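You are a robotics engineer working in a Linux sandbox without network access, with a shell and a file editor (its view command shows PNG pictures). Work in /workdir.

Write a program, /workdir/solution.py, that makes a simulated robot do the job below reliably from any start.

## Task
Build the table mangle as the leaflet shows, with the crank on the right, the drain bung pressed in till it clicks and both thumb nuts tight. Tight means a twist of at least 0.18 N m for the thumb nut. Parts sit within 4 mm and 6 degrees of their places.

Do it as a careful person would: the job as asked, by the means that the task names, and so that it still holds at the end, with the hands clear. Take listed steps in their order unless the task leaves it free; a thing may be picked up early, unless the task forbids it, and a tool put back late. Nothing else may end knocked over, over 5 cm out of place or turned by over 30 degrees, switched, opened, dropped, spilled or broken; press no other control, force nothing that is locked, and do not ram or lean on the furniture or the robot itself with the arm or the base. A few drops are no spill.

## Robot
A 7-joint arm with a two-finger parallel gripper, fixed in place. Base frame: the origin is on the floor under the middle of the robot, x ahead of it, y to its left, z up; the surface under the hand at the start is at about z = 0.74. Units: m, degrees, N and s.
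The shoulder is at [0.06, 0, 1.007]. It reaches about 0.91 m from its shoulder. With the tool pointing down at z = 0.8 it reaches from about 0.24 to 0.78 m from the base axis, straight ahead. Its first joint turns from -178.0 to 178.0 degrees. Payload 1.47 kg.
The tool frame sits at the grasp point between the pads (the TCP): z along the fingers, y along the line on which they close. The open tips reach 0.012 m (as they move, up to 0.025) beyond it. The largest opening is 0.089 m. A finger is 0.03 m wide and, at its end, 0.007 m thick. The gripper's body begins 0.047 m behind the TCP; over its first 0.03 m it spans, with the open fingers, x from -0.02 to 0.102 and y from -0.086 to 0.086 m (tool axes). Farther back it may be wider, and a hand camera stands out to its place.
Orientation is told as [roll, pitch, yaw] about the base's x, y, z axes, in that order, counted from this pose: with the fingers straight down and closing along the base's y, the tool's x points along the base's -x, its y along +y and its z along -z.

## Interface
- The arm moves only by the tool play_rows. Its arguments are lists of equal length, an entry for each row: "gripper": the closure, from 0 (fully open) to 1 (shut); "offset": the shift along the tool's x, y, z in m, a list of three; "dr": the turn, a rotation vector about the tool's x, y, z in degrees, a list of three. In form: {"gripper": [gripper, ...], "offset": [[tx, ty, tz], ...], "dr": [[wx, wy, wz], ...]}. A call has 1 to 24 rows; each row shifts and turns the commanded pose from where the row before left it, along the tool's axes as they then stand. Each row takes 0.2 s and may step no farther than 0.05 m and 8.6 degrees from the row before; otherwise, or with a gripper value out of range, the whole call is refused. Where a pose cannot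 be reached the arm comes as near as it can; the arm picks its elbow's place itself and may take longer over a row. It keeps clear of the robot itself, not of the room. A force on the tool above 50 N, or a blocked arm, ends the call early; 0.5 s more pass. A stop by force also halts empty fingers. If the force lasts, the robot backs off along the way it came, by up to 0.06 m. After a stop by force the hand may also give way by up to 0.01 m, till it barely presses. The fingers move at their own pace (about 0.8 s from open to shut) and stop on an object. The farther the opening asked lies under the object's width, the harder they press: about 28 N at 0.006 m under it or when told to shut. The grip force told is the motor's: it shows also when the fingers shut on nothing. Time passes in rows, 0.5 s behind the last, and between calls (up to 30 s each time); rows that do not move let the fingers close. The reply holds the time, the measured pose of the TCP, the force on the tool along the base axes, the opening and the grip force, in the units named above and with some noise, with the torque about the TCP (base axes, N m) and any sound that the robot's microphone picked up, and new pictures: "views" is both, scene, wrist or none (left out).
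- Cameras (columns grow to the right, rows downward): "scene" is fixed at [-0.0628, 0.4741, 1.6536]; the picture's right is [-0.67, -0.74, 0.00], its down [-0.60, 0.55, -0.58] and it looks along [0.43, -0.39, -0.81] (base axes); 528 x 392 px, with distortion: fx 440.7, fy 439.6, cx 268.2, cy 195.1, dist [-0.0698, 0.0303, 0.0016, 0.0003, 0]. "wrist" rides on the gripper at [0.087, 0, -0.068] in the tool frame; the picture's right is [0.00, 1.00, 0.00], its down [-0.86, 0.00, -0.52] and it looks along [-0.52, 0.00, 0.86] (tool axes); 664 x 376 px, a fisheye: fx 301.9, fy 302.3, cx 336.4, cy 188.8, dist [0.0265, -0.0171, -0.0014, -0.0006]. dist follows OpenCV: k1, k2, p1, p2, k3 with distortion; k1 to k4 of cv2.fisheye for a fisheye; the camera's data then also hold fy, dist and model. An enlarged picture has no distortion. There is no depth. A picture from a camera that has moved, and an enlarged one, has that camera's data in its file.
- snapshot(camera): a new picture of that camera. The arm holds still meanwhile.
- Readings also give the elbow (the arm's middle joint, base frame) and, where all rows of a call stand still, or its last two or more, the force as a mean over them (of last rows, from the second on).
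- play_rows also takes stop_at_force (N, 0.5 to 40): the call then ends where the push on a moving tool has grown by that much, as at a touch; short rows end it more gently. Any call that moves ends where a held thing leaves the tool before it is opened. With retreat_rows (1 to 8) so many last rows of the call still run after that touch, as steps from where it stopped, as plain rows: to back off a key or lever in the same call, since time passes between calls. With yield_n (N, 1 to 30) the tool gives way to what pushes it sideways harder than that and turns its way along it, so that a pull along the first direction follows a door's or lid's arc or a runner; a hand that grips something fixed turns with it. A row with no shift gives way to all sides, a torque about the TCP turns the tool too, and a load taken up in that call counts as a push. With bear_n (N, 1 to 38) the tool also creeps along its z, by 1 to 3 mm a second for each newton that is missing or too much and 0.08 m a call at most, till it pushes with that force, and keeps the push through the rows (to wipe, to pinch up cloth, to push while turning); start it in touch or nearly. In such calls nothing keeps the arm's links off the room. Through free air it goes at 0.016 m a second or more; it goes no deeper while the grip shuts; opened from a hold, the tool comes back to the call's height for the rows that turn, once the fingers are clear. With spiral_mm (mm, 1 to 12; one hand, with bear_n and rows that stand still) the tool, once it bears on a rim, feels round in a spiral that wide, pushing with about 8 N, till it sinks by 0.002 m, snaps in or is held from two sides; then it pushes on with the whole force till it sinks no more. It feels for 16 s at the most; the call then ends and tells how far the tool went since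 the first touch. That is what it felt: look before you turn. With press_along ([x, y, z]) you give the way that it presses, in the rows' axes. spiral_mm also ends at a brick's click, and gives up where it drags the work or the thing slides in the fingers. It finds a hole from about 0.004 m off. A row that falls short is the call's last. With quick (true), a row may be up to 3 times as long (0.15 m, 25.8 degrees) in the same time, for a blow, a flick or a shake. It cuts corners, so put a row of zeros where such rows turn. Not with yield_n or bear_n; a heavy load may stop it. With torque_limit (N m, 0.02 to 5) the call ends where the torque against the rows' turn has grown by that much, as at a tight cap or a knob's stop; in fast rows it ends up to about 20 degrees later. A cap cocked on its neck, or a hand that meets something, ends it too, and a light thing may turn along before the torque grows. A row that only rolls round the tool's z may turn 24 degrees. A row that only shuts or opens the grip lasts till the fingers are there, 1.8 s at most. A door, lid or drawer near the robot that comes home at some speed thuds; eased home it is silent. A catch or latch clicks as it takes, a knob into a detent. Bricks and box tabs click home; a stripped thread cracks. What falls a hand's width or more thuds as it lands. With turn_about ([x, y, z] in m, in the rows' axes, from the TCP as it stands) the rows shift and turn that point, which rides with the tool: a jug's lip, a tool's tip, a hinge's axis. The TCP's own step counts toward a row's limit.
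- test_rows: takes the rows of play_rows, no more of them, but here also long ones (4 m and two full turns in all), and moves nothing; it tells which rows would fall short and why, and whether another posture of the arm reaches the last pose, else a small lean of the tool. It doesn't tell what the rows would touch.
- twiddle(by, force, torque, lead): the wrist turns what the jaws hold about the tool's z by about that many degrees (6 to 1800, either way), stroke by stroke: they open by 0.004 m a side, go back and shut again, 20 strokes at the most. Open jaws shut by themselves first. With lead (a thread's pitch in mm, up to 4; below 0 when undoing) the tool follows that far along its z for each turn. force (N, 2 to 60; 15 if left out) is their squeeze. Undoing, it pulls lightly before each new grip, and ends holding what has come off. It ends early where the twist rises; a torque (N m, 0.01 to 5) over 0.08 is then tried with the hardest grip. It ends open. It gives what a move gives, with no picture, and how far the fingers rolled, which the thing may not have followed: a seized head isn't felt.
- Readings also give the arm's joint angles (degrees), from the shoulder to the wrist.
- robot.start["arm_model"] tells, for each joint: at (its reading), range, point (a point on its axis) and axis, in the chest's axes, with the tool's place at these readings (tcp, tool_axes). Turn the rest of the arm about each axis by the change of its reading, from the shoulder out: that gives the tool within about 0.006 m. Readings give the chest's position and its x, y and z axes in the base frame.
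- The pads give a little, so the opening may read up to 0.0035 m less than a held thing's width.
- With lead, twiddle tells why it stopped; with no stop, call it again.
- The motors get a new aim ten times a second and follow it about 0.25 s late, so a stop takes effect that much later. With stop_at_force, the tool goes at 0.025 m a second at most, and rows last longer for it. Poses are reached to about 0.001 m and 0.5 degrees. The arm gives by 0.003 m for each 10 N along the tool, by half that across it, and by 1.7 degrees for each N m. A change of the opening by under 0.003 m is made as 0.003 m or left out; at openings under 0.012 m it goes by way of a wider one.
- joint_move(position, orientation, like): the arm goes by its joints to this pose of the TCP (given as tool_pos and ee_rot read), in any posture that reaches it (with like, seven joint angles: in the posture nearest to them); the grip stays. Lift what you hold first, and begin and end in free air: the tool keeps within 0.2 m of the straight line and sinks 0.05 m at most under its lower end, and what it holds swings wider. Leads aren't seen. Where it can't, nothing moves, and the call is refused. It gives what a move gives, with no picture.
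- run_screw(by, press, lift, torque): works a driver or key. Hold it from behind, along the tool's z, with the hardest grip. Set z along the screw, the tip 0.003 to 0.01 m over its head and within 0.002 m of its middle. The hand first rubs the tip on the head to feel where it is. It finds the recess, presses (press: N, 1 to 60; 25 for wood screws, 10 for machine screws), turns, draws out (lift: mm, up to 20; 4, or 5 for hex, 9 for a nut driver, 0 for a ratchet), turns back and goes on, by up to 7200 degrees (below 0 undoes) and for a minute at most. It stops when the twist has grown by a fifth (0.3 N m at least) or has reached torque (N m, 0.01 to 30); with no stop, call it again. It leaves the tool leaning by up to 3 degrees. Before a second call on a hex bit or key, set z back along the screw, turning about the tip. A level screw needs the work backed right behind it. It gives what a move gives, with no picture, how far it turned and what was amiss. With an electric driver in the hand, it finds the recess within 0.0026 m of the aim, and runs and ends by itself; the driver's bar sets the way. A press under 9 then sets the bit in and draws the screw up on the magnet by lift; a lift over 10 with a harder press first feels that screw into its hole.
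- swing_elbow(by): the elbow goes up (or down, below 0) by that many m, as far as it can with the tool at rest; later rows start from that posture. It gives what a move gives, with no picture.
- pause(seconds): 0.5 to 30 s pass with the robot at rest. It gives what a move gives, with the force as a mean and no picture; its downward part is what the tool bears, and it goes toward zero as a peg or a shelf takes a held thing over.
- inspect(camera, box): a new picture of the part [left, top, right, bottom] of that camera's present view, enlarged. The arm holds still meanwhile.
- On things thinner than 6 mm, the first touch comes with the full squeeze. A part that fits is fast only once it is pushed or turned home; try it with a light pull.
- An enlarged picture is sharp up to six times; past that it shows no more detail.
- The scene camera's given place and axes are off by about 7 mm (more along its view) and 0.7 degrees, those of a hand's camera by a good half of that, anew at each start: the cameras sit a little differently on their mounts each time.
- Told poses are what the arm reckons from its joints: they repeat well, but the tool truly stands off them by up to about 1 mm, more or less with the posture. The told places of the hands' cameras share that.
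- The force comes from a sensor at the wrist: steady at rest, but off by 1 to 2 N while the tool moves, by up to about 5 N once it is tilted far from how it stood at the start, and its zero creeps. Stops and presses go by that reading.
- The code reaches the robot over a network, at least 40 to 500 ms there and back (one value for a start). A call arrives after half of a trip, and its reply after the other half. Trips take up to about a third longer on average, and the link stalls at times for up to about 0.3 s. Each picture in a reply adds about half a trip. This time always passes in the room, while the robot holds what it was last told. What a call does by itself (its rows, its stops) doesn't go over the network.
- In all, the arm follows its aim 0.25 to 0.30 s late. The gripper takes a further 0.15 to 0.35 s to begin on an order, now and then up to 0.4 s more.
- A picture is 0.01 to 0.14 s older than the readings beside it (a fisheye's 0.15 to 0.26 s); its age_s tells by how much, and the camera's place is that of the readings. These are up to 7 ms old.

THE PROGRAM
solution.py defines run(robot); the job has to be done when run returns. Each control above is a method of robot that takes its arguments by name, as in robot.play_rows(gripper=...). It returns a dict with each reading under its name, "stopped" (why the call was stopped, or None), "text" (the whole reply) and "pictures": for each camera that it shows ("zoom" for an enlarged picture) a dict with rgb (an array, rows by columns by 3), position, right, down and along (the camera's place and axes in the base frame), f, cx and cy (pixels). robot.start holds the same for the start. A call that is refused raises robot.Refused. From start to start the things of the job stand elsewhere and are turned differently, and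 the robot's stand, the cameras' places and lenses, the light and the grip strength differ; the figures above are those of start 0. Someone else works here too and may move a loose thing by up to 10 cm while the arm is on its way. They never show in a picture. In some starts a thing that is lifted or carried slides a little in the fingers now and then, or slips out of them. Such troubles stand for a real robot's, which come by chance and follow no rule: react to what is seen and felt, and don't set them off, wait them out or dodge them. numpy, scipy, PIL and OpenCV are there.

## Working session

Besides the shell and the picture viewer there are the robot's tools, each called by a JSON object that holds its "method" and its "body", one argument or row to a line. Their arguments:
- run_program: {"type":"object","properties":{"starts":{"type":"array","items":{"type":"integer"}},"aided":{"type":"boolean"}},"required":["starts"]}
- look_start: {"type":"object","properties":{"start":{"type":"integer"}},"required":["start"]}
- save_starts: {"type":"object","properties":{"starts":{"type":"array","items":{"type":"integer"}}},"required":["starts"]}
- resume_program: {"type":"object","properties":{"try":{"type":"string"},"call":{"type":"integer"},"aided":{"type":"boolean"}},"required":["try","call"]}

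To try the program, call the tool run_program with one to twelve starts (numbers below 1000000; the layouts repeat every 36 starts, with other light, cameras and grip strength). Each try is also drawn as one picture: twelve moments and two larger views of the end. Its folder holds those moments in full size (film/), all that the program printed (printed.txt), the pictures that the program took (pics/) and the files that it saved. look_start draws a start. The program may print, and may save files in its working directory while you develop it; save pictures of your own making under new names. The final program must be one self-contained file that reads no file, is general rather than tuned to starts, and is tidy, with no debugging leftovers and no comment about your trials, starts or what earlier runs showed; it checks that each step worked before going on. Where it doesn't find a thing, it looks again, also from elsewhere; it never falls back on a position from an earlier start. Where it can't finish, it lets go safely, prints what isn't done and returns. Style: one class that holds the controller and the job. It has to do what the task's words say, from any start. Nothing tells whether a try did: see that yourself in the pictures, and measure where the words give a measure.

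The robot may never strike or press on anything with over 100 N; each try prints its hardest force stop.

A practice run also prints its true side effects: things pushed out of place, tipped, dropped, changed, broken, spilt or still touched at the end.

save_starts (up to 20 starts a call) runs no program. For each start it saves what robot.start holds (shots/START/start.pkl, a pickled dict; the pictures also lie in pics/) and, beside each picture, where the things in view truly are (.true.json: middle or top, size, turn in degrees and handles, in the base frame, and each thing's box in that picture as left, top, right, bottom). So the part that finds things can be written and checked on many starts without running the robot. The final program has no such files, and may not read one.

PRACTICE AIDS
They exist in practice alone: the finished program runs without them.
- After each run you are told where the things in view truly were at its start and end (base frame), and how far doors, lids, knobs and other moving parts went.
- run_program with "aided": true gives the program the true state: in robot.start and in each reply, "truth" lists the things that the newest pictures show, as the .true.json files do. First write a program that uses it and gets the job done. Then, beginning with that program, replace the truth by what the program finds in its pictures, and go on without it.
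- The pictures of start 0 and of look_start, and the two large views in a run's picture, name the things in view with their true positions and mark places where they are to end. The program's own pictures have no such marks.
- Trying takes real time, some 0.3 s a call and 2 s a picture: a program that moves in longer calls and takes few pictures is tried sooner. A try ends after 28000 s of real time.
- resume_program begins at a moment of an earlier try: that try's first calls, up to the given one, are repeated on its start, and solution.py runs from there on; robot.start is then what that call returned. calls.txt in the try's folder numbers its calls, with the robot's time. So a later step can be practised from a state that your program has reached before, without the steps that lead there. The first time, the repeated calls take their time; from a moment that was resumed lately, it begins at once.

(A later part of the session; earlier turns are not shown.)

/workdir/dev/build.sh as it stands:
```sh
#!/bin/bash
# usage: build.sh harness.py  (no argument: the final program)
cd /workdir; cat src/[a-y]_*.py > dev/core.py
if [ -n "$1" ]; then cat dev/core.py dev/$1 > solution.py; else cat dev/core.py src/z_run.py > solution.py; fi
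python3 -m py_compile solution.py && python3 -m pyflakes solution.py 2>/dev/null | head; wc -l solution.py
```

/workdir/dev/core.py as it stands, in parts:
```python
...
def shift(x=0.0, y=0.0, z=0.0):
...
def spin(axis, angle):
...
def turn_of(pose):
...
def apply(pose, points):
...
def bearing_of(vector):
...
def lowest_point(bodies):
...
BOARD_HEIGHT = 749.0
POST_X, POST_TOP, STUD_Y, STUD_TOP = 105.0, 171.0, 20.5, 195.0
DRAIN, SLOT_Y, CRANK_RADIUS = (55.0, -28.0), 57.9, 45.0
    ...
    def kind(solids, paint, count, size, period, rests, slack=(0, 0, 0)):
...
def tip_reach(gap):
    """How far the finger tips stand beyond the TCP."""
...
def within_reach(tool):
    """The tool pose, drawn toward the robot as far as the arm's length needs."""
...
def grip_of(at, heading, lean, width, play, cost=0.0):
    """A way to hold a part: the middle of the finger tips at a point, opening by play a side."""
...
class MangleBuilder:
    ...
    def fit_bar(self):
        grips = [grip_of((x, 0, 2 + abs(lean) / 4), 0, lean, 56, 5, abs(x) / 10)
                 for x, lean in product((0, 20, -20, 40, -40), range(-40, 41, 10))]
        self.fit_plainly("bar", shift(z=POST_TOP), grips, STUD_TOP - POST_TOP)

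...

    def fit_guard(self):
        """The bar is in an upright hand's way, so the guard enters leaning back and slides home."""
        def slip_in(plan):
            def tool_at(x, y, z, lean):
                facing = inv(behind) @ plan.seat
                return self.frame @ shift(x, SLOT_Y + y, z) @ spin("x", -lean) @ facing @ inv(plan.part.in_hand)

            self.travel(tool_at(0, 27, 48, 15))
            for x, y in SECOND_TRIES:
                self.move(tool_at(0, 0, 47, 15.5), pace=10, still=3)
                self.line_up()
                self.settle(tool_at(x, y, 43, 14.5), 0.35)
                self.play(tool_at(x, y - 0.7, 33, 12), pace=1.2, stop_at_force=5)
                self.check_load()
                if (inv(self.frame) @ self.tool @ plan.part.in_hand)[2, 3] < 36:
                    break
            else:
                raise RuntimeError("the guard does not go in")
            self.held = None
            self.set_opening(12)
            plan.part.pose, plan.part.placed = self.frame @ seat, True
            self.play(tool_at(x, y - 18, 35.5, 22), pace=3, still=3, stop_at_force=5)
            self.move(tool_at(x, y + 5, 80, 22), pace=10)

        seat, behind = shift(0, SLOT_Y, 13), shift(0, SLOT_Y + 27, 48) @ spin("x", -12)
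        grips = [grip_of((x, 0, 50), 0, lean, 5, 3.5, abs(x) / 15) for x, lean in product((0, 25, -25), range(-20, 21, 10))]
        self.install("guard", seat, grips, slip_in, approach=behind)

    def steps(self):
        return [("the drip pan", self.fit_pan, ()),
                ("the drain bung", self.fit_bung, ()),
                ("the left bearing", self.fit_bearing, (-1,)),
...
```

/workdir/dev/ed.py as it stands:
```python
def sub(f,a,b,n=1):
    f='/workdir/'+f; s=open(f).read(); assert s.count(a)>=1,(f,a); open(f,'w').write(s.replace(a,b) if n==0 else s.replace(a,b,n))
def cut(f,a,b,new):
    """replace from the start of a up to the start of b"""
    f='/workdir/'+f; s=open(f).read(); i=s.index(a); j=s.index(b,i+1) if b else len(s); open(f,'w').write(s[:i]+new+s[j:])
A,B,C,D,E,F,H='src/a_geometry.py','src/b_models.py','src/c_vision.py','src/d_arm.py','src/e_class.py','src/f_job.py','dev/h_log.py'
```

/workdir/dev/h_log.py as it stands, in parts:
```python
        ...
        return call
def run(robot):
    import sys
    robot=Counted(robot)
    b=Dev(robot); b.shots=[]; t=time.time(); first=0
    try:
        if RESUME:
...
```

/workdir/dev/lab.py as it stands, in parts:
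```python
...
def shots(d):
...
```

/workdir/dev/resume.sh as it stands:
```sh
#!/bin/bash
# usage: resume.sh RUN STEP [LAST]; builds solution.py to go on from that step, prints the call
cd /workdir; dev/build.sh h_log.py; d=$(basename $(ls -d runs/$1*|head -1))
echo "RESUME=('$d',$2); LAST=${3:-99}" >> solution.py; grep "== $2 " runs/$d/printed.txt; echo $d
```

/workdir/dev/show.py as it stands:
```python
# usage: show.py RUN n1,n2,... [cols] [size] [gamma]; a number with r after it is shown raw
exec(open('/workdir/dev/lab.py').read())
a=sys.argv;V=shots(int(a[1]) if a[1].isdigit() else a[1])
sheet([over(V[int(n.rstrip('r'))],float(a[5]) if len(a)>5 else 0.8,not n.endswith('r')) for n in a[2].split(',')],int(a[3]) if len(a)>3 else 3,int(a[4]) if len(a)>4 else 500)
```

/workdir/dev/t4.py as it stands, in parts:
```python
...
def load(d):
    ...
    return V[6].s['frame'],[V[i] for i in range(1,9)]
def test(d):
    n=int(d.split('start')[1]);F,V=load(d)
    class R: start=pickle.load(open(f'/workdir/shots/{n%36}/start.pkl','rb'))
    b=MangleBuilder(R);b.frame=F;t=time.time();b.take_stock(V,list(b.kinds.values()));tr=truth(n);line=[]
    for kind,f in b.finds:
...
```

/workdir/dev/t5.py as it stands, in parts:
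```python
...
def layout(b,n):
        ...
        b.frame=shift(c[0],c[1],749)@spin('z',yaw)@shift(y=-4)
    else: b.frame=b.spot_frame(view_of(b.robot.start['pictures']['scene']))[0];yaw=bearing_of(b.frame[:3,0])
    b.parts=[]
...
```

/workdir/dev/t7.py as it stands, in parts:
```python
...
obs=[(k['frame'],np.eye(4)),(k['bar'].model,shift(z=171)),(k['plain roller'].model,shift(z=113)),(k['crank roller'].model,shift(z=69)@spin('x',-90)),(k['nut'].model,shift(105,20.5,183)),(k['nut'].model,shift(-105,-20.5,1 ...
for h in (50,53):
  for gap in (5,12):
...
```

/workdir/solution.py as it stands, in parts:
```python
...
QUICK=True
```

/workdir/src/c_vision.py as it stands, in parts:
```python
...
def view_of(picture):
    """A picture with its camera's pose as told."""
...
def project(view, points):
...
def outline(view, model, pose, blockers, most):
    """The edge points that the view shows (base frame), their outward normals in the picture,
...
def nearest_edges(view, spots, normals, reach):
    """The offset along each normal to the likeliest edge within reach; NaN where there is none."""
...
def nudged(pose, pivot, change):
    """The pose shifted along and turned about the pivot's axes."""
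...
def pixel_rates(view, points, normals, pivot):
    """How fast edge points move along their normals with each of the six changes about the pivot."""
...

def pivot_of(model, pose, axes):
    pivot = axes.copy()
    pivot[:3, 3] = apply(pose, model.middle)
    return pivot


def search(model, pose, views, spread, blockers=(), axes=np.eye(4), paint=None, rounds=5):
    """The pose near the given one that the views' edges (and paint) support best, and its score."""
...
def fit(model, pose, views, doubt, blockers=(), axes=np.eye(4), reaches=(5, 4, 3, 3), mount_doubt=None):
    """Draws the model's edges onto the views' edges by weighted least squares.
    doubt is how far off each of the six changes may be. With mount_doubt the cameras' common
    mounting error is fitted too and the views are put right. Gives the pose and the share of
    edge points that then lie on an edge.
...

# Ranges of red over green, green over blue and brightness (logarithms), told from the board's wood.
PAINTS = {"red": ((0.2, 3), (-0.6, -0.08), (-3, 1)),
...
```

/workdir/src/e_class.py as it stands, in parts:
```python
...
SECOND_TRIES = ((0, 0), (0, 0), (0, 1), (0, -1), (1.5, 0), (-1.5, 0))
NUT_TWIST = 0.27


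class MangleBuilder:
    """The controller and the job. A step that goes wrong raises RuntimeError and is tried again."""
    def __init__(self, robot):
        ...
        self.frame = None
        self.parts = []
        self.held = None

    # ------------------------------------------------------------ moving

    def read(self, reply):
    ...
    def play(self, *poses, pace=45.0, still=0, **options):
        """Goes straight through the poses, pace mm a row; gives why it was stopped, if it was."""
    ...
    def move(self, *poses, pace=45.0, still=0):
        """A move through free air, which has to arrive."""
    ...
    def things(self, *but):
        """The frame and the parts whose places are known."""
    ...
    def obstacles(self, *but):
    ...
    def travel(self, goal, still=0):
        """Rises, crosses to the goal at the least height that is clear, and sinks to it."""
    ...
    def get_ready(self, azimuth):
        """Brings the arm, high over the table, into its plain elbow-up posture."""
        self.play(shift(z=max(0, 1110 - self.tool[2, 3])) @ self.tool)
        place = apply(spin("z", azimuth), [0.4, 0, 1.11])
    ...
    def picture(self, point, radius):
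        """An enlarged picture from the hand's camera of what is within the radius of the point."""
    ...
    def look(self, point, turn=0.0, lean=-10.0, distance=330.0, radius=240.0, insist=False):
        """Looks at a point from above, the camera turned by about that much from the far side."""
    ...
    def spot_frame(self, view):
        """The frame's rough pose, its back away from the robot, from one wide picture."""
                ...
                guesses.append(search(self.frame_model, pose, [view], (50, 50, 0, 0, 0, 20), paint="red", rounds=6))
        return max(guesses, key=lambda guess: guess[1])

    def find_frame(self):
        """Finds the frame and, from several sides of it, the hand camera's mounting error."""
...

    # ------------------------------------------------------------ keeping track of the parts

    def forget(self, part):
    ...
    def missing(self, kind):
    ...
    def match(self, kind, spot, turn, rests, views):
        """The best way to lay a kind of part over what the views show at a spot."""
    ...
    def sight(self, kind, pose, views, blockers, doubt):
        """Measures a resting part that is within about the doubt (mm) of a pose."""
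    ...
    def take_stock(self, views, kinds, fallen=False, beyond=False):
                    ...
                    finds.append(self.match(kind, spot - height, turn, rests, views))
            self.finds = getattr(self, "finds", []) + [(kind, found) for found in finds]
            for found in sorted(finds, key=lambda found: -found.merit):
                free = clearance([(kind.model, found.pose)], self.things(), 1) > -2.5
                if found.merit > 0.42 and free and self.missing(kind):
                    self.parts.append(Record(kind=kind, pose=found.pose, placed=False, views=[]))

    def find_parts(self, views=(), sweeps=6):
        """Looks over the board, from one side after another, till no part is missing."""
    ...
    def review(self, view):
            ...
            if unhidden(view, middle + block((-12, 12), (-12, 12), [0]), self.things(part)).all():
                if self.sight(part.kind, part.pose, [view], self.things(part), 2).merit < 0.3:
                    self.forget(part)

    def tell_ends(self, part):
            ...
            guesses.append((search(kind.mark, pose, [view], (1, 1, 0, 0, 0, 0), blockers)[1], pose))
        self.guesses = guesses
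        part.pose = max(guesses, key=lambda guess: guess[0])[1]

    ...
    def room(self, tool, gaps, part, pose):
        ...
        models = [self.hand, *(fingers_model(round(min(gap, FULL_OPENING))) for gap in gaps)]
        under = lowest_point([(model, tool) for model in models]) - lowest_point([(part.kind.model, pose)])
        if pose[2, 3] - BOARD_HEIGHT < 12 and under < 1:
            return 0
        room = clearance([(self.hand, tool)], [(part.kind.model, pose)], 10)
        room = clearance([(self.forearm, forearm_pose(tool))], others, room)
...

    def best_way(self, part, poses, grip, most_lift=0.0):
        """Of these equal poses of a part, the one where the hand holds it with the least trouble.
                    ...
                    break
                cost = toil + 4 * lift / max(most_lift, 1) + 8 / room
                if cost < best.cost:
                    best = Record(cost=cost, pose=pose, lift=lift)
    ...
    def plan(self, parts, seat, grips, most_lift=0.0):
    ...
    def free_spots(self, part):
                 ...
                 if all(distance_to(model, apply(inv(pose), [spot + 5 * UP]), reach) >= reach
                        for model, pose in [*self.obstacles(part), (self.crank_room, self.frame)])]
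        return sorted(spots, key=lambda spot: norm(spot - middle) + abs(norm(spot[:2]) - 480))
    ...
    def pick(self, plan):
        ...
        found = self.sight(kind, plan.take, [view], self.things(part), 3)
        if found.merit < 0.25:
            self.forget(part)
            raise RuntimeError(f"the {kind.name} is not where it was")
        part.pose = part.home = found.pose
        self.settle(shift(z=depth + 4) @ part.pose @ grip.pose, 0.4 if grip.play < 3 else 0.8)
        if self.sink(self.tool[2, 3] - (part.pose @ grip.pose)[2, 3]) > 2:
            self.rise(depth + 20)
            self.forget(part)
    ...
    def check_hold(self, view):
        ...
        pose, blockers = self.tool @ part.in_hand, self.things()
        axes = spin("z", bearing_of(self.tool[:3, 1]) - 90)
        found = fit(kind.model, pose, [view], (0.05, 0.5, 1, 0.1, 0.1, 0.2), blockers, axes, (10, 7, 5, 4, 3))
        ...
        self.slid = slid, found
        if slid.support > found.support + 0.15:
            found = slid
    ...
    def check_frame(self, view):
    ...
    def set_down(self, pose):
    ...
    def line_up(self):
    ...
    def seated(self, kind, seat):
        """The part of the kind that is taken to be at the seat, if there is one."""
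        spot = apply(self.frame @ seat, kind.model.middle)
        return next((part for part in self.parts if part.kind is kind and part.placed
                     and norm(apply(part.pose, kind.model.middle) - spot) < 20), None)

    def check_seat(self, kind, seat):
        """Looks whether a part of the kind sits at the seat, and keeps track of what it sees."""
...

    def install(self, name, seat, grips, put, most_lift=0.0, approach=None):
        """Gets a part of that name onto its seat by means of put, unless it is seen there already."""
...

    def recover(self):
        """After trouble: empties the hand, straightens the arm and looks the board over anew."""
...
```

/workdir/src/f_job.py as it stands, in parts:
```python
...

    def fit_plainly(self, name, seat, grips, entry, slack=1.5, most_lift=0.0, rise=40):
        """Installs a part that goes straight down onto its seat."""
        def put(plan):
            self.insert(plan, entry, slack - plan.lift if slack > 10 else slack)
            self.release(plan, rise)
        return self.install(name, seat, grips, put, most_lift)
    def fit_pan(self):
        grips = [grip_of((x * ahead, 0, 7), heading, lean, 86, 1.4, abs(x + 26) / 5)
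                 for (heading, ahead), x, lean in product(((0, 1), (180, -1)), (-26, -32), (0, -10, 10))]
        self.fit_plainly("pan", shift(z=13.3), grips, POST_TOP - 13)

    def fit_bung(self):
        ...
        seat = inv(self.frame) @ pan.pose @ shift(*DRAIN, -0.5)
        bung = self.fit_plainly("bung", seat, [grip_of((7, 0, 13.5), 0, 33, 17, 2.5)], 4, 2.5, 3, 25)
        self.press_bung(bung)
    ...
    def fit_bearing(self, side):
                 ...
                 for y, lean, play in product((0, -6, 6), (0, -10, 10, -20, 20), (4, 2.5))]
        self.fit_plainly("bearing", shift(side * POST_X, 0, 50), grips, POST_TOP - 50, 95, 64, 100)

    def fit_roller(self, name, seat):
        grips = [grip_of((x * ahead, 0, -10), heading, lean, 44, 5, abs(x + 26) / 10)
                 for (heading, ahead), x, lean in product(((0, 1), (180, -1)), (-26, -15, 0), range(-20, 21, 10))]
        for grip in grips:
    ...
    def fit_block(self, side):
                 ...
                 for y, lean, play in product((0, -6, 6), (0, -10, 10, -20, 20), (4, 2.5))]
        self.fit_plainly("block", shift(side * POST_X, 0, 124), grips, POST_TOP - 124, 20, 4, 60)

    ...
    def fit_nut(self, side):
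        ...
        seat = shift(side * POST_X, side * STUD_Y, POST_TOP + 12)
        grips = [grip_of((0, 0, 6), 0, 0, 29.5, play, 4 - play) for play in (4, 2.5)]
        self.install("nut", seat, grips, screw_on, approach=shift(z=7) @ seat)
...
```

View /workdir/start0/pics/000_scene.png

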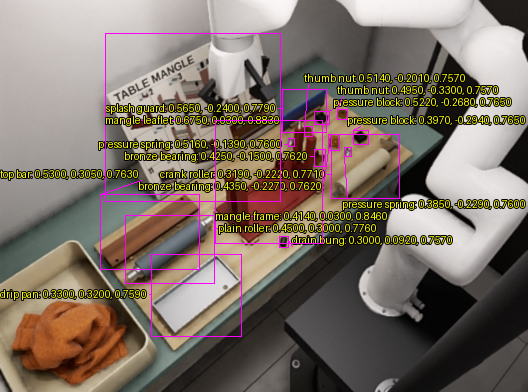

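```bash
cd /workdir; python3 - <<'E'
exec(open('dev/ed.py').read())
# pivot may be given
cut(C,"def pivot_of(","def search(",'''def pivot_of(model, pose, axes):
    """The axes, moved to the model's middle unless they have a place of their own."""
    return axes if axes[:3, 3].any() else shift(*apply(pose, model.middle)) @ axes


''')
cut(C,"    mounting error is fitted too","# Ranges of red",'''    mounting error is fitted too and the views are put right. Gives the pose, the share of edge
    points that then lie on an edge (support), and that share among those that fix x or y (firm).
    """
    doubt = np.r_[doubt, np.zeros(6) if mount_doubt is None else mount_doubt]
    moved = np.zeros(12)
    for reach in reaches:
        pivot = pivot_of(model, pose, axes)
        rates, offsets = [np.zeros((0, 12))], [np.zeros(0)]
        for view in views:
            points, normals, _ = outline(view, model, pose, blockers, 700)
            if len(points):
                offsets.append(nearest_edges(view, project(view, points), normals, reach))
                rates.append(np.c_[pixel_rates(view, points, normals, pivot),
                                   -pixel_rates(view, points, normals, view.pose)] * doubt)
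        rates, offsets, step = np.vstack(rates), np.concatenate(offsets), np.zeros(12)
        found = np.isfinite(offsets)
        if found.sum() < 12:
            return Record(pose=pose, support=0.0, firm=0.0, count=len(offsets))
        for _ in range(5):
            misfit = (offsets - rates @ step)[found]
            weighted = rates[found].T * min(1, 60 / found.sum()) / (1 + (misfit / max(0.7, reach / 4)) ** 2)
            step = np.linalg.solve(weighted @ rates[found] + np.eye(12), weighted @ offsets[found] - moved)
        moved += step
        pose = nudged(pose, pivot, step[:6] * doubt[:6])
        for view in views if mount_doubt is not None else ():
            view.pose = nudged(view.pose, view.pose, step[6:] * doubt[6:])
    near = max(1.3, 0.45 * min(view.focal[0] / norm(view.pose[:3, 3] - pivot[:3, 3]) for view in views))
    hits, bearing = abs(offsets - rates @ step) < near, rates[:, :2] ** 2 + 1e-9
    return Record(pose=pose, support=hits.mean(), firm=(hits @ bearing / bearing.sum(0)).min(), count=len(hits))


''')
sub(E,"        self.parts = []\n        self.held = None\n","        self.parts = []\n        self.misses = []\n        self.held = None\n")
sub(E,"self.play(shift(z=max(0, 1110 - self.tool[2, 3])) @ self.tool)","self.play(within_reach(shift(z=max(0, 1110 - self.tool[2, 3])) @ self.tool))")
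cut(E,"    def find_frame(self):","    # ------------------------------------------------------------ keeping",'''    def find_frame(self, scene):
        """Finds the frame and, from several sides of it, the hand camera's mounting error.

        Gives the views, or nothing if they do not bear out what the scene picture suggested.
        """
        self.frame = self.spot_frame(view_of(scene))
        self.get_ready(bearing_of(self.frame[:3, 3]))
        views = []
        for x, turn, lean in ((0, 0, -20), (-30, 85, 0), (-120, 0, 0), (120, 0, 0), (30, -85, 0)):
            views.append(self.look(apply(self.frame, [x, 0, 70]), turn, lean, 340))
            spread = (45, 45, 0, 0, 0, 5) if len(views) == 1 else (10, 10, 0, 0, 0, 2)
            self.frame, _ = search(self.frame_model, self.frame, views, spread, paint="red", rounds=6)
        found = fit(self.frame_model, self.frame, views, (10, 10, 0.5, 0, 0, 3),
                    reaches=(16, 12, 9, 7, 5, 4, 3, 3), mount_doubt=(4, 4, 8, 0.7, 0.7, 0.7))
        if found.support < 0.4:
            return None
        self.frame, self.camera = found.pose, inv(self.tool) @ views[-1].pose
        return views

    def survey(self):
        """Finds the frame and the parts; if the frame does not show, the arm makes way for a new picture."""
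        scene = self.robot.start["pictures"]["scene"]
        for azimuth in (-70, 70, 0):
            views = self.find_frame(scene)
            if views:
                self.find_parts(views)
                return
            self.get_ready(azimuth)
            scene = self.robot.snapshot(camera="scene")["pictures"]["scene"]
        raise RuntimeError("the frame was not found")

''')
sub(E,"return max(guesses, key=lambda guess: guess[1])\n","return max(guesses, key=lambda guess: guess[1])[0]\n")
sub(E,'''            self.finds = getattr(self, "finds", []) + [(kind, found) for found in finds]
''','')
sub(E,'''                if found.merit > 0.42 and free and self.missing(kind):
''','''                misled = sum(other is kind and norm((pose - found.pose)[:3, 3]) < 15 for other, pose in self.misses)
                if found.merit > 0.42 + 0.05 * misled and free and self.missing(kind):
''')
sub(E,'''                if self.sight(part.kind, part.pose, [view], self.things(part), 2).merit < 0.3:
                    self.forget(part)
''','''                part.views = [view]
                if self.sight(part.kind, part.pose, [view], self.things(part), 2).merit < 0.3:
                    self.misses.append((part.kind, part.pose))
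                    self.forget(part)
''')
sub(E,"        self.guesses = guesses\n","")
sub(E,'''        if found.merit < 0.25:
            self.forget(part)
            raise RuntimeError(f"the {kind.name} is not where it was")
''','''        if found.merit < 0.25 or found.firm < 0.2:
            self.forget(part)
            raise RuntimeError(f"the {kind.name} is not where it was")
        if not kind.small:
            found = self.sight(kind, found.pose, [view, *part.views], self.things(part), 1.5)
''')
cut(E,'''        axes = spin("z", bearing_of(self.tool[:3, 1]) - 90)''',"        if slid.support >",'''        axes = shift(*apply(self.tool, [0, 0, tip_reach(self.gap) - 6])) @ spin("z", bearing_of(self.tool[:3, 1]) - 90)
        found = fit(kind.model, pose, [view], (0.05, 0.5, 1, 0.1, 0.1, 0.2), blockers, axes, (10, 7, 5, 4, 3))
        swings = 0 if kind.name == "spring" else 12 if kind.small else 7
        slid, _ = search(kind.model, pose, [view], (0, 0.5, 10, 0, swings, 0), blockers, axes, kind.paint, rounds=7)
        slid = fit(kind.model, slid, [view], (0.3, 0.5, 1.5, 0.3, swings / 4, 0.3), blockers, axes)
''')
sub(E,'''        """The part of the kind that is taken to be at the seat, if there is one."""
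        spot = apply(self.frame @ seat, kind.model.middle)
        return next((part for part in self.parts if part.kind is kind and part.placed
                     and norm(apply(part.pose, kind.model.middle) - spot) < 20), None)''','''        """The part of the kind that is taken to be at the seat, if there is one."""
        spot = apply(self.frame @ seat, kind.model.middle)
        return next((part for part in self.parts
                     if part.kind is kind and norm(apply(part.pose, kind.model.middle) - spot) < 12), None)''')
cut(E,"    def check_seat(","    def install(",'''    def sight_seat(self, kind, seat):
        """Looks at a seat and measures a part of the kind there."""
        view = self.look(apply(self.frame @ seat, kind.model.middle), -85 * int(seat[0, 3] / POST_X), 5,
                         220 + kind.model.radius, 45 + kind.model.radius)
        self.check_frame(view)
        blockers = self.things(self.seated(kind, seat))
        pose, score = search(kind.model, self.frame @ seat, [view], (2, 2, 0, 0, 0, 1), blockers, paint=kind.paint)
        found = fit(kind.model, pose, [view], (1, 1, 0.5, 0.5, 0.5, 0.5), blockers)
        found.off = norm(apply(found.pose, kind.model.middle) - apply(self.frame @ seat, kind.model.middle))
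        found.merit = score * found.support
        return found

    def check_seat(self, kind, seat):
        """Gives the part of the kind that is seen to sit at the seat, if one does."""
        found, part = self.sight_seat(kind, seat), self.seated(kind, seat)
        if found.merit > (0.18 if kind.name in ("spring", "nut") else 0.4) and found.off < 3:
            self.forget(part)
            self.parts.append(Record(kind=kind, pose=found.pose, placed=True))
            return self.parts[-1]
        if part and part.placed:
            self.forget(part)
        return None

''')
sub(F,'''grip_of((x * ahead, 0, 7), heading, lean, 86, 1.4, abs(x + 26) / 5)
                 for (heading, ahead), x, lean in product(((0, 1), (180, -1)), (-26, -32), (0, -10, 10))]
        self.fit_plainly("pan", shift(z=13.3), grips, POST_TOP - 13)''','''grip_of((x * ahead, 0, 2.5 + abs(lean) / 4), heading, lean, 86, 1.4, abs(x + 26) / 5)
                 for (heading, ahead), x, lean in product(((0, 1), (180, -1)), (-26, -32), (0, -10, 10))]
        self.fit_plainly("pan", shift(z=13.3), grips, POST_TOP - 13, most_lift=3)''')
sub(F,'''grip_of((x * ahead, 0, -10), heading, lean, 44, 5, abs(x + 26) / 10)
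                 for (heading, ahead), x, lean in product(((0, 1), (180, -1)), (-26, -15, 0), range(-20, 21, 10))]''','''grip_of((x * ahead, 0, z), heading, lean, 44, 5, abs(x + 26) / 10 + (z + 18) / 2)
                 for (heading, ahead), x, z, lean
                 in product(((0, 1), (180, -1)), (-26, -15, 0), (-18, -10), range(-20, 21, 10))]''')
sub(F,"grip_of((0, 0, 6), 0, 0, 29.5","grip_of((0, 0, 4), 0, 0, 29.5")
sub(F,'''            self.insert(plan, entry, slack - plan.lift if slack > 10 else slack)
''','''            self.insert(plan, entry, slack if guided is None else guided - plan.lift)
''')
sub(F,'''entry, slack=1.5, most_lift=0.0, rise=40):
        """Installs a part that goes straight down onto its seat."""''','''entry, slack=1.5, most_lift=0.0, guided=None, rise=40):
        """Installs a part that goes straight down onto its seat; from the height guided on, it cannot stray."""''')
sub(F,"2.5)], 4, 2.5, 3, 25)","2.5)], 4, 2.5, 3, rise=25)")
sub(F,"POST_TOP - 50, 95, 64, 100)","POST_TOP - 50,\n                         most_lift=64, guided=95, rise=100)")
sub(F,"POST_TOP - 124, 20, 4, 60)","POST_TOP - 124, most_lift=4, guided=20, rise=60)")
open('/workdir/src/f_job.py','a').write('''
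    def persist(self, step, arguments):
        """Does a step, and after trouble puts things in order and does it again."""
        for attempt in range(TRIES):
            try:
                if attempt:
                    self.recover()
                return step(*arguments)
            except (RuntimeError, self.robot.Refused) as trouble:
                print(f"Trouble: {trouble}.")
        raise RuntimeError("a step went wrong too often")

    def withdraw(self):
        """Leaves the hand empty and high over the table."""
        try:
            self.clear_hand()
        except (RuntimeError, self.robot.Refused) as trouble:
            print(f"Trouble while withdrawing: {trouble}.")

    def build(self):
        steps = self.steps()
        try:
            self.survey()
            while steps:
                self.persist(*steps[0][1:])
                del steps[0]
            print("The mangle is built.")
        except (RuntimeError, self.robot.Refused) as trouble:
            print(f"Stopped: {trouble}. Not done: {', '.join(name for name, _, _ in steps)}.")
        self.withdraw()
''')
cut(E,"    def recover(self):",None,'''    def clear_hand(self):
        """Puts back what the hand holds and straightens the arm over the table."""
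        self.aim = self.tool
        if self.held:
            self.set_down(self.held.home)
        self.play(within_reach(shift(z=40) @ self.tool), pace=10)
        self.get_ready(bearing_of(self.frame[:3, 3]))

    def recover(self):
        self.clear_hand()
        self.find_parts(sweeps=1)

''')
sub(E,"NUT_TWIST = 0.27\n","NUT_TWIST = 0.27\nTRIES = 8\n")
open('/workdir/src/z_run.py','w').write('''

def run(robot):
    MangleBuilder(robot).build()
''')
E
python3 - <<'E'
import json,glob
for n in (0,14):
  T={x['name']:x for c in ('scene','wrist') for x in json.load(open(f'/workdir/shots/{n}/pics/000_{c}.true.json'))['things']}
  for k in ('top bar','splash guard'): print(T[k])
E
sed -i 's/for h in (50,53)/for h in (35,42,50)/' dev/t7.py; python3 dev/t7.py; python3 dev/show.py 020_start14 67r,95r,72r 3 500
```

```text
{'name': 'top bar', 'centre': [0.53, 0.305, 0.763], 'size': [0.24, 0.056, 0.012], 'yaw': -90.0, 'tilt': 0, 'foot_top_z': [0.757, 0.769], 'box': [436, 101, 592, 158]}
{'name': 'splash guard', 'centre': [0.565, -0.24, 0.779], 'size': [0.17, 0.005, 0.06], 'yaw': -90.0, 'tilt': 0, 'foot_top_z': [0.749, 0.809], 'box': [76, 153, 184, 181]}
{'name': 'top bar', 'centre': [0.194, 0.767, 0.763], 'size': [0.24, 0.056, 0.012], 'yaw': -45.0, 'tilt': 0, 'foot_top_z': [0.757, 0.769], 'box': [472, 186, 571, 275]}
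{'name': 'splash guard', 'centre': [0.604, 0.407, 0.779], 'size': [0.17, 0.005, 0.06], 'yaw': -45.0, 'tilt': 0, 'foot_top_z': [0.749, 0.809], 'box': [288, 349, 339, 390]}
grip z 35 gap 5
44  -3.6   0.5   2.1   3.7   6.6   9.2
40  -3.0   1.2   3.1   4.7   7.7  10.4
36  -2.4   2.0   3.7   5.7   8.8  11.6
32  -1.8   2.5   4.3   6.4   9.9  12.8
28  -1.2   3.1   5.2   7.0  10.7  14.0
grip z 35 gap 12
44  -5.8  -2.0  -0.1   1.7   4.2   6.9
40  -4.5  -0.5   1.4   3.2   5.5   8.2
36  -3.1   0.9   2.6   4.4   6.7   9.6
32  -1.8   2.0   3.8   5.6   8.0  11.0
28  -1.2   3.0   5.0   6.8   9.3  12.4
grip z 42 gap 5
44  -4.4  -0.4   1.2   2.8   5.7   8.7
40  -3.3   0.8   2.3   3.8   6.8   9.9
36  -2.5   1.8   3.4   4.8   7.9  11.1
32  -1.9   2.4   4.4   6.0   9.0  12.3
28  -1.3   3.2   5.1   6.8  10.2  13.5
grip z 42 gap 12
44  -6.0  -3.3  -1.5   0.4   3.1   6.1
40  -5.8  -1.9   0.0   2.0   4.4   7.4
36  -4.5  -0.4   1.3   3.5   5.6   8.8
32  -3.2   1.0   2.5   4.7   6.9  10.2
28  -1.9   2.1   3.7   5.9   8.2  11.5
grip z 50 gap 5
44  -5.4  -1.5   0.5   2.1   5.6   9.9
40  -4.3  -0.3   1.8   3.1   6.2   9.9
36  -3.3   0.8   2.8   4.1   7.4  10.0
32  -2.2   1.9   3.7   5.1   8.6  11.3
28  -1.3   2.9   4.7   6.1   9.8  12.5
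grip z 50 gap 12
44  -6.0  -4.9  -3.0  -1.2   2.4   6.5
40  -6.0  -3.4  -1.5   0.4   3.7   6.8
36  -6.0  -2.0  -0.0   1.6   5.0   7.6
32  -4.7  -0.5   1.5   2.8   6.3   8.9
28  -3.4   0.9   2.7   4.0   7.6  10.3
```

View /tmp/a.png

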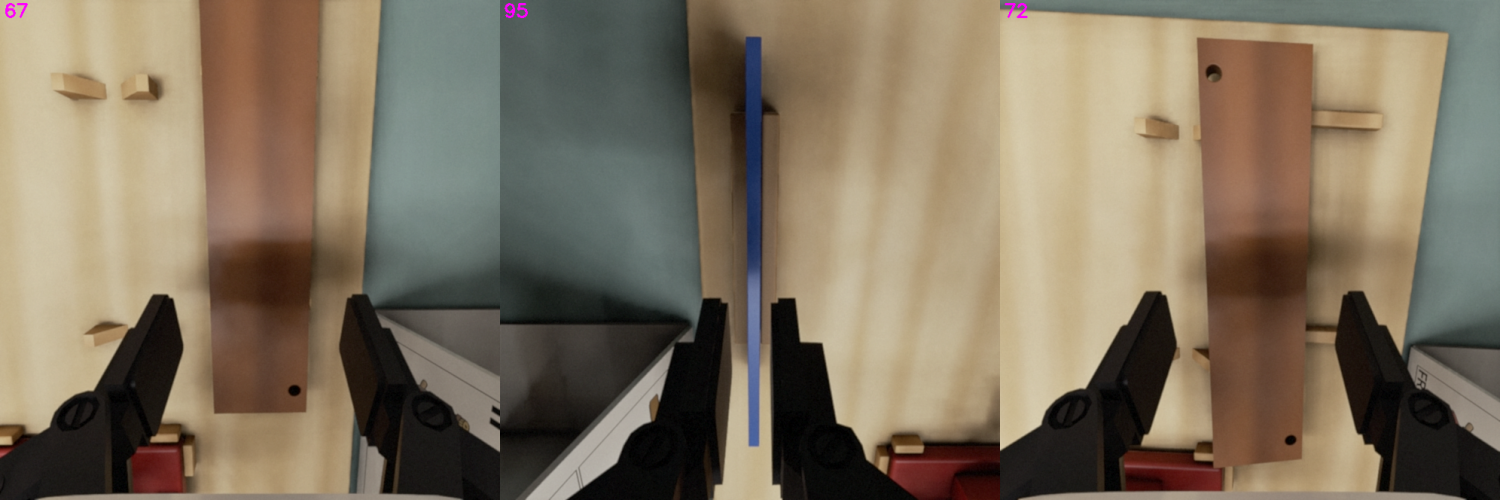

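```bash
cd /workdir; python3 - <<'E'
exec(open('dev/ed.py').read())
sub(E,"        self.misses = []\n","        self.stands = []\n        self.misses = []\n        self.snags = []\n")
sub(E,"                self.find_parts(views)\n                return\n","                self.find_parts(views)\n                self.stands = [(part.kind.model, part.pose) for part in self.parts if not part.kind.small]\n                return\n")
sub(E,"[*self.obstacles(part), (self.crank_room, self.frame)])]","[*self.obstacles(part), *self.stands, (self.crank_room, self.frame)])]")
sub(E,'''        under = lowest_point([(model, tool) for model in models]) - lowest_point([(part.kind.model, pose)])
        if pose[2, 3] - BOARD_HEIGHT < 12 and under < 1:
            return 0
''','''        floor = min(self.frame[2, 3] + 1, lowest_point([(part.kind.model, pose)]))
        if lowest_point([(model, tool) for model in models]) < floor + 1:
            return 0
''')
sub(E,'''                cost = toil + 4 * lift / max(most_lift, 1) + 8 / room
''','''                cost = toil + 4 * lift / max(most_lift, 1) + 8 / room + 6 * self.snagged(raised @ grip.pose)
''')
sub(E,'''    def best_way(self''','''    def snagged(self, tool):
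        """How often the fingers have met something on their way down to about this tool pose."""
        return sum(norm((snag - tool)[:2, 3]) < 15 and tool[2, 3] < snag[2, 3] + 1
                   and abs(snag[:3, 1] @ tool[:3, 1]) > 0.9 for snag in self.snags)

    def best_way(self''')
sub(E,'''[2, 3]) > 2:
            self.rise(depth + 20)''','''[2, 3]) > max(2, 0.3 * depth):
            self.snags.append(self.tool)
            self.rise(depth + 20)''')
sub(F,'''        grips = [grip_of((x, 0, 2 + abs(lean) / 4), 0, lean, 56, 5, abs(x) / 10)
                 for x, lean in product((0, 20, -20, 40, -40), range(-40, 41, 10))]''','''        grips = [grip_of((x, 0, z + abs(lean) / 4), 0, lean, 56, 4, abs(x) / 5 + (z + 5) / 2)
                 for x, z, lean in product((0, 15, -15, 30, -30), (-5, 2), range(-40, 41, 10))]''')
cut(F,"    def fit_guard(self):","    def steps(self)",'''    def fit_guard(self):
        """The bar is in an upright hand's way, so the guard enters leaning back and slides home."""
        def slip_in(plan):
            def tool_at(x, y, z, lean, drawn=0):
                guard = shift(x, SLOT_Y + y, z) @ spin("x", -lean) @ shift(z=drawn) @ inv(behind) @ plan.seat
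                return self.frame @ guard @ inv(plan.part.in_hand)

            self.travel(tool_at(0, 20, 48, 15))
            for x, y in SECOND_TRIES:
                self.move(tool_at(0, 0, 47, 15), pace=10, still=3)
                self.line_up()
                self.settle(tool_at(x, y, 43, 14), 0.35)
                self.play(tool_at(x, y - 0.7, 33, 11.5), pace=2, stop_at_force=5)
                self.check_load()
                if (inv(self.frame) @ self.tool @ plan.part.in_hand)[2, 3] < 36:
                    break
            else:
                raise RuntimeError("the guard does not go in")
            self.held = None
            self.set_opening(12)
            plan.part.pose, plan.part.placed = self.frame @ seat, True
            drawn = 50 - apply(inv(plan.part.in_hand), [0, 0, tip_reach(self.gap)])[2]
            self.play(tool_at(x, y - 1, 33, 14, drawn), tool_at(x, y - 18, 35.5, 22, drawn),
                      pace=3, still=3, stop_at_force=5)
            self.move(tool_at(x, y + 5, 80, 22, drawn), pace=10)

        seat, behind = shift(0, SLOT_Y, 13), shift(0, SLOT_Y + 27, 48) @ spin("x", -12)
        grips = [grip_of((x, 0, 35), 0, lean, 5, 3.5, abs(x) / 10) for x, lean in product((0, 25, -25), range(-20, 21, 10))]
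        self.install("guard", seat, grips, slip_in, approach=behind)

''')
open('/workdir/dev/h_log.py','w').write('''
import pickle, time, traceback, sys
def fmt(T): return '[%s | %s]'%(' '.join('%.1f'%x for x in T[:3,3]),' '.join('%.1f'%x for x in turn_of(T)))
class Dev(MangleBuilder):
    npic=0; t_pick=0; path=0; slid=None
    def log(self,*a): print('%5.0f'%self.reply['time'],*a,file=self.out,flush=True)
    def F(self,T): return fmt(inv(self.frame)@T)
    def read(self,reply):
        p=getattr(self,'tool',None); super().read(reply)
        if p is not None: self.path+=norm((p-self.tool)[:3,3])
    def picture(self,point,radius):
        v=super().picture(point,radius); self.npic+=1; v.n=self.npic
        self.shots.append(dict(n=self.npic,pose=v.pose,tool=self.tool,gap=self.gap,frame=self.frame,held=self.held and (self.held.kind.name,self.held.in_hand),parts=[(p.kind.name,p.pose,p.placed) for p in self.parts if p is not self.held]))
        return v
    def play(self,*a,**k):
        s=super().play(*a,**k)
        t=self.reply['text']
        extra=[l for l in t.split('\\n') if l.split(':')[0] not in ('time','tool_pos','ee_rot','ft_force','torque','finger_gap','grip_force','joint angles','elbow','chest position','chest axes','mean force',"joints allow a turn about the tool's z of") and 'as much as was asked' not in l]
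        if extra: self.log('   ROBOT',' / '.join(extra)[:200])
        return s
    def check_load(self):
        if self.held and self.gap<self.held.width-4: self.log('  SLIP',self.held.kind.name,'after %.1f s, %.0f mm'%(self.reply['time']-self.t_pick,self.path),self.F(self.tool@self.held.in_hand),'call',self.robot.n)
        super().check_load()
    def sink(self,depth,*a,**k):
        r=super().sink(depth,*a,**k); self.log('   sink %.1f left %.1f'%(depth,r),'F',self.force,self.held and self.F(self.tool@self.held.in_hand) or ''); return r
    def settle(self,goal,*a):
        t=self.reply['time'];super().settle(goal,*a)
        if norm(goal[:2,3]-self.tool[:2,3])>0.8: self.log('   settle',(goal[:3,3]-self.tool[:3,3]).round(1),round(self.reply['time']-t))
    def plan(self,*a,**k):
        t=time.time();p=super().plan(*a,**k)
        self.log('  plan',p and ('cost %.1f lift %.1f take %s grip %s'%(p.cost,p.lift,self.F(p.take),fmt(p.grip.pose))),'%.1fs'%(time.time()-t)); return p
    def plan_move(self,part,grips):
        t=time.time();p=super().plan_move(part,grips); self.log('  move aside',self.F(p.take),'->',self.F(p.put),'grip',fmt(p.grip.pose),'%.1fs'%(time.time()-t)); return p
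    def sight(self,*a,**k):
        f=super().sight(*a,**k); self.last=f; return f
    def rise(self,h):
        if self.held and self.picking: self.t_pick=self.reply['time']; self.path=0; self.picking=False
        super().rise(h)
    picking=False
    def pick(self,plan):
        self.picking=True
        super().pick(plan); self.log('  picked pic',self.npic,'merit %.2f firm %.2f'%(self.last.merit,self.last.firm),'moved',fmt(inv(plan.take)@plan.part.pose),'gap %.1f'%self.gap,'F',self.force,'grip',self.reply['grip_force'])
    def set_opening(self,o):
        if self.opening<o and self.t_pick: self.log('   carried %.1f s %.0f mm'%(self.reply['time']-self.t_pick,self.path)); self.t_pick=0
        super().set_opening(o)
    def check_hold(self,view):
        h=self.held.in_hand;f=super().check_hold(view);m=shift(*self.held.kind.model.middle)
        d=inv(self.tool)@f.pose
        self.log('   hold',self.held.kind.name,'pic',view.n,'%.2f'%f.support,f.count,((d@m)[:3,3]-(h@m)[:3,3]).round(1),turn_of(d@inv(h)).round(1),'alt %.2f/%.2f'%(self.slid[1].support,self.slid[0].support),((inv(self.tool)@self.slid[0].pose@m)[:3,3]-(h@m)[:3,3]).round(1),turn_of(inv(self.tool)@self.slid[0].pose@inv(h)).round(0)); return f
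    def check_frame(self,view):
        F=self.frame;f=super().check_frame(view); self.log('   frame %.2f'%f.support,f.count,fmt(inv(F)@f.pose)); return f
    def tell_ends(self,part):
        super().tell_ends(part); self.log('  ends pic',self.npic,self.F(part.pose))
    def forget(self,part):
        if part and not part.placed: self.log('  FORGET',part.kind.name,self.F(part.pose),'pic',self.npic,'merit %.2f firm %.2f'%(self.last.merit,self.last.firm))
        super().forget(part)
    def sight_seat(self,kind,seat):
        f=super().sight_seat(kind,seat)
        self.log('  seat',kind.name,'pic',self.npic,'merit %.2f sup %.2f n %d off %.1f'%(f.merit,f.support,f.count,f.off),self.F(f.pose))
        if self.quick: f.merit=1; f.off=0; f.pose=self.frame@shift(z=7)@seat
        self.quick=False
        return f
    quick=False
    def tighten(self):
        if QUICK: self.set_opening(43); self.quick=True; return
        super().tighten(); self.log('  tight',self.F(self.tool),self.reply['text'][-300:].replace('\\n',' / '))
    def take_stock(self,views,kinds,*a,**k):
        t=time.time();n=len(self.parts);super().take_stock(views,kinds,*a,**k)
        self.log('  stock',a,k,[p.kind.name+self.F(p.pose) for p in self.parts[n:]] if n else len(self.parts),'missing',[k.name for k in kinds if self.missing(k)],'%.1fs'%(time.time()-t))
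    def survey(self):
        if RESUME:
            S=pickle.load(open('/workdir/runs/%s/state_%d.pkl'%RESUME,'rb')); self.robot.n=S.pop('n')
            self.parts=[Record(**dict(p,kind=self.kinds[p['kind']])) for p in S.pop('parts')]; self.__dict__.update(S)
            self.stands=[(self.kinds[n].model,p) for n,p in S['stands']]
        else: super().survey(); self.log('frame',fmt(self.frame),'camera',fmt(self.camera))
    def steps(self): return super().steps()[RESUME[1] if RESUME else 0:LAST]
    def persist(self,step,args):
        i=[s[1:] for s in MangleBuilder.steps(self)].index((step,args))
        names={id(k.model):n for n,k in self.kinds.items()}
        pickle.dump(dict(n=self.robot.n,parts=[dict(p.__dict__,kind=p.kind.name,views=[]) for p in self.parts],stands=[(names[id(m)],p) for m,p in self.stands],**{k:getattr(self,k) for k in ('frame','wide','camera','opening','aim','heard')}),open('state_%d.pkl'%i,'wb'))
        self.log('==',i,step.__name__,args,'call',self.robot.n,'real %.0f'%(time.time()-self.t0))
        super().persist(step,args)
class Counted:
    def __init__(self,robot): self.r=robot; self.n=0; self.start=robot.start; self.Refused=robot.Refused
    def __getattr__(self,name):
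        def call(**k):
            self.n+=1; return getattr(self.r,name)(**k)
        return call
def run(robot):
    import builtins
    robot=Counted(robot)
    b=Dev(robot); b.shots=[]; b.t0=time.time(); b.out=open('log.txt','w')
    def say(*a,**k):
        if k: return builtins.print(*a,**k)
        b.log('SAY',*a,'pic',b.npic,'call',robot.n)
        if not str(a[0]).startswith('Trouble'): builtins.print(*a)
    globals()['print']=say
    try: b.build()
    except Exception: traceback.print_exc(file=sys.stdout); traceback.print_exc(file=b.out)
    pickle.dump(b.shots,open('shots.pkl','wb')); b.out.close()
RESUME=None; LAST=99; QUICK=False
''')
sub('dev/resume.sh','printed.txt','log.txt')
sub('dev/t4.py',"b=MangleBuilder(R);","b=Spy(R);b.finds=[];")
sub('dev/t4.py',"def test(d):","class Spy(MangleBuilder):\n    def match(s,kind,*a):\n        f=super().match(kind,*a);s.finds.append((kind,f));return f\ndef test(d):")
sub('dev/t5.py',"b.spot_frame(view_of(b.robot.start['pictures']['scene']))[0]","b.spot_frame(view_of(b.robot.start['pictures']['scene']))")
E
(python3 dev/t5.py "[0,2,4,6,14]" & python3 dev/t5.py "[1,3,5,7,9]"; wait) 2>&1 | tail -22
```

```text
0 0 8 pan:11 bun+:19 bea:8 bea:14 cra:2 pla:2 blo:3 blo:9 spr:11 spr:12 bar:2 nut:2 nut:2 gua:2
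1 0 10 pan:11 bun+:19 bea:8 bea:14 (aside spring) cra:2 pla:2 blo:3 blo:3 spr:11 spr:12 bar:2 nut:2 nut:2 gua:2
0 1 3 pan:11 bun+:19 cra:3
1 1 5 pan:11 bun+:19 (aside spring)
2 0 8 pan:11 bun+:16 bea:7 bea:14 cra:2 pla:2 blo:3 blo:3 spr:11 spr:12 bar:2 nut:2 nut:2 gua:2
2 1 2 pan:11 bun:25 cra:2
3 0 7 pan:11 bun:24 bea:8 bea:10 cra:2 pla:2 blo:3 blo:4 spr:11 spr:11 bar:2 nut:2 nut:2 gua:2
3 1 3 pan:11 bun+:17 cra:2
4 0 10 pan:11 bun+:19 bea:7 bea:10 cra:2 pla:2 blo:3 blo:3 spr:12 spr:12 bar:2 nut:2 nut:2 gua:2
5 0 8 pan:11 bun+:17 bea:7 bea:14 cra:2 pla:2 blo:3 blo:3 spr:11 spr:12 bar:2 nut:2 nut:2 gua:2
4 1 3 pan:11 bun+:18 cra:2
5 1 3 pan:11 bun+:18 cra:2
6 0 7 pan:11 bun:25 bea:8 bea:13 cra:2 pla:2 blo:3 blo:3 spr:12 spr:12 bar:4 nut:2 nut:3 gua:7
6 1 2 pan:11 bun:20 cra:2
7 0 10 pan:11 bun+:20 bea:9 bea:14 (aside spring) cra:2 pla:2 blo:3 blo:3 spr:11 spr:11 bar:2 nut:2 nut:2 gua:2
7 1 5 pan:11 bun+:20 (aside spring)
14 0 8 pan:11 bun:22 bea:7 bea:13 cra:2 pla:3 blo:3 blo:3 spr:12 spr:13 bar:20 nut:2 nut:2 gua:5
14 1 2 pan:11 bun:21 cra:2
9 0 9 pan:11 bun+:16 bea:7 bea:10 cra:2 pla:2 blo:3 blo:3 spr:11 spr:12 bar:5 nut:2 nut:2 gua:2
9 1 3 pan:11 bun:23 cra:2
```

```bash
cd /workdir
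dev/build.sh h_log.py; echo "QUICK=True" >> solution.py
```

```text
1582 solution.py
```

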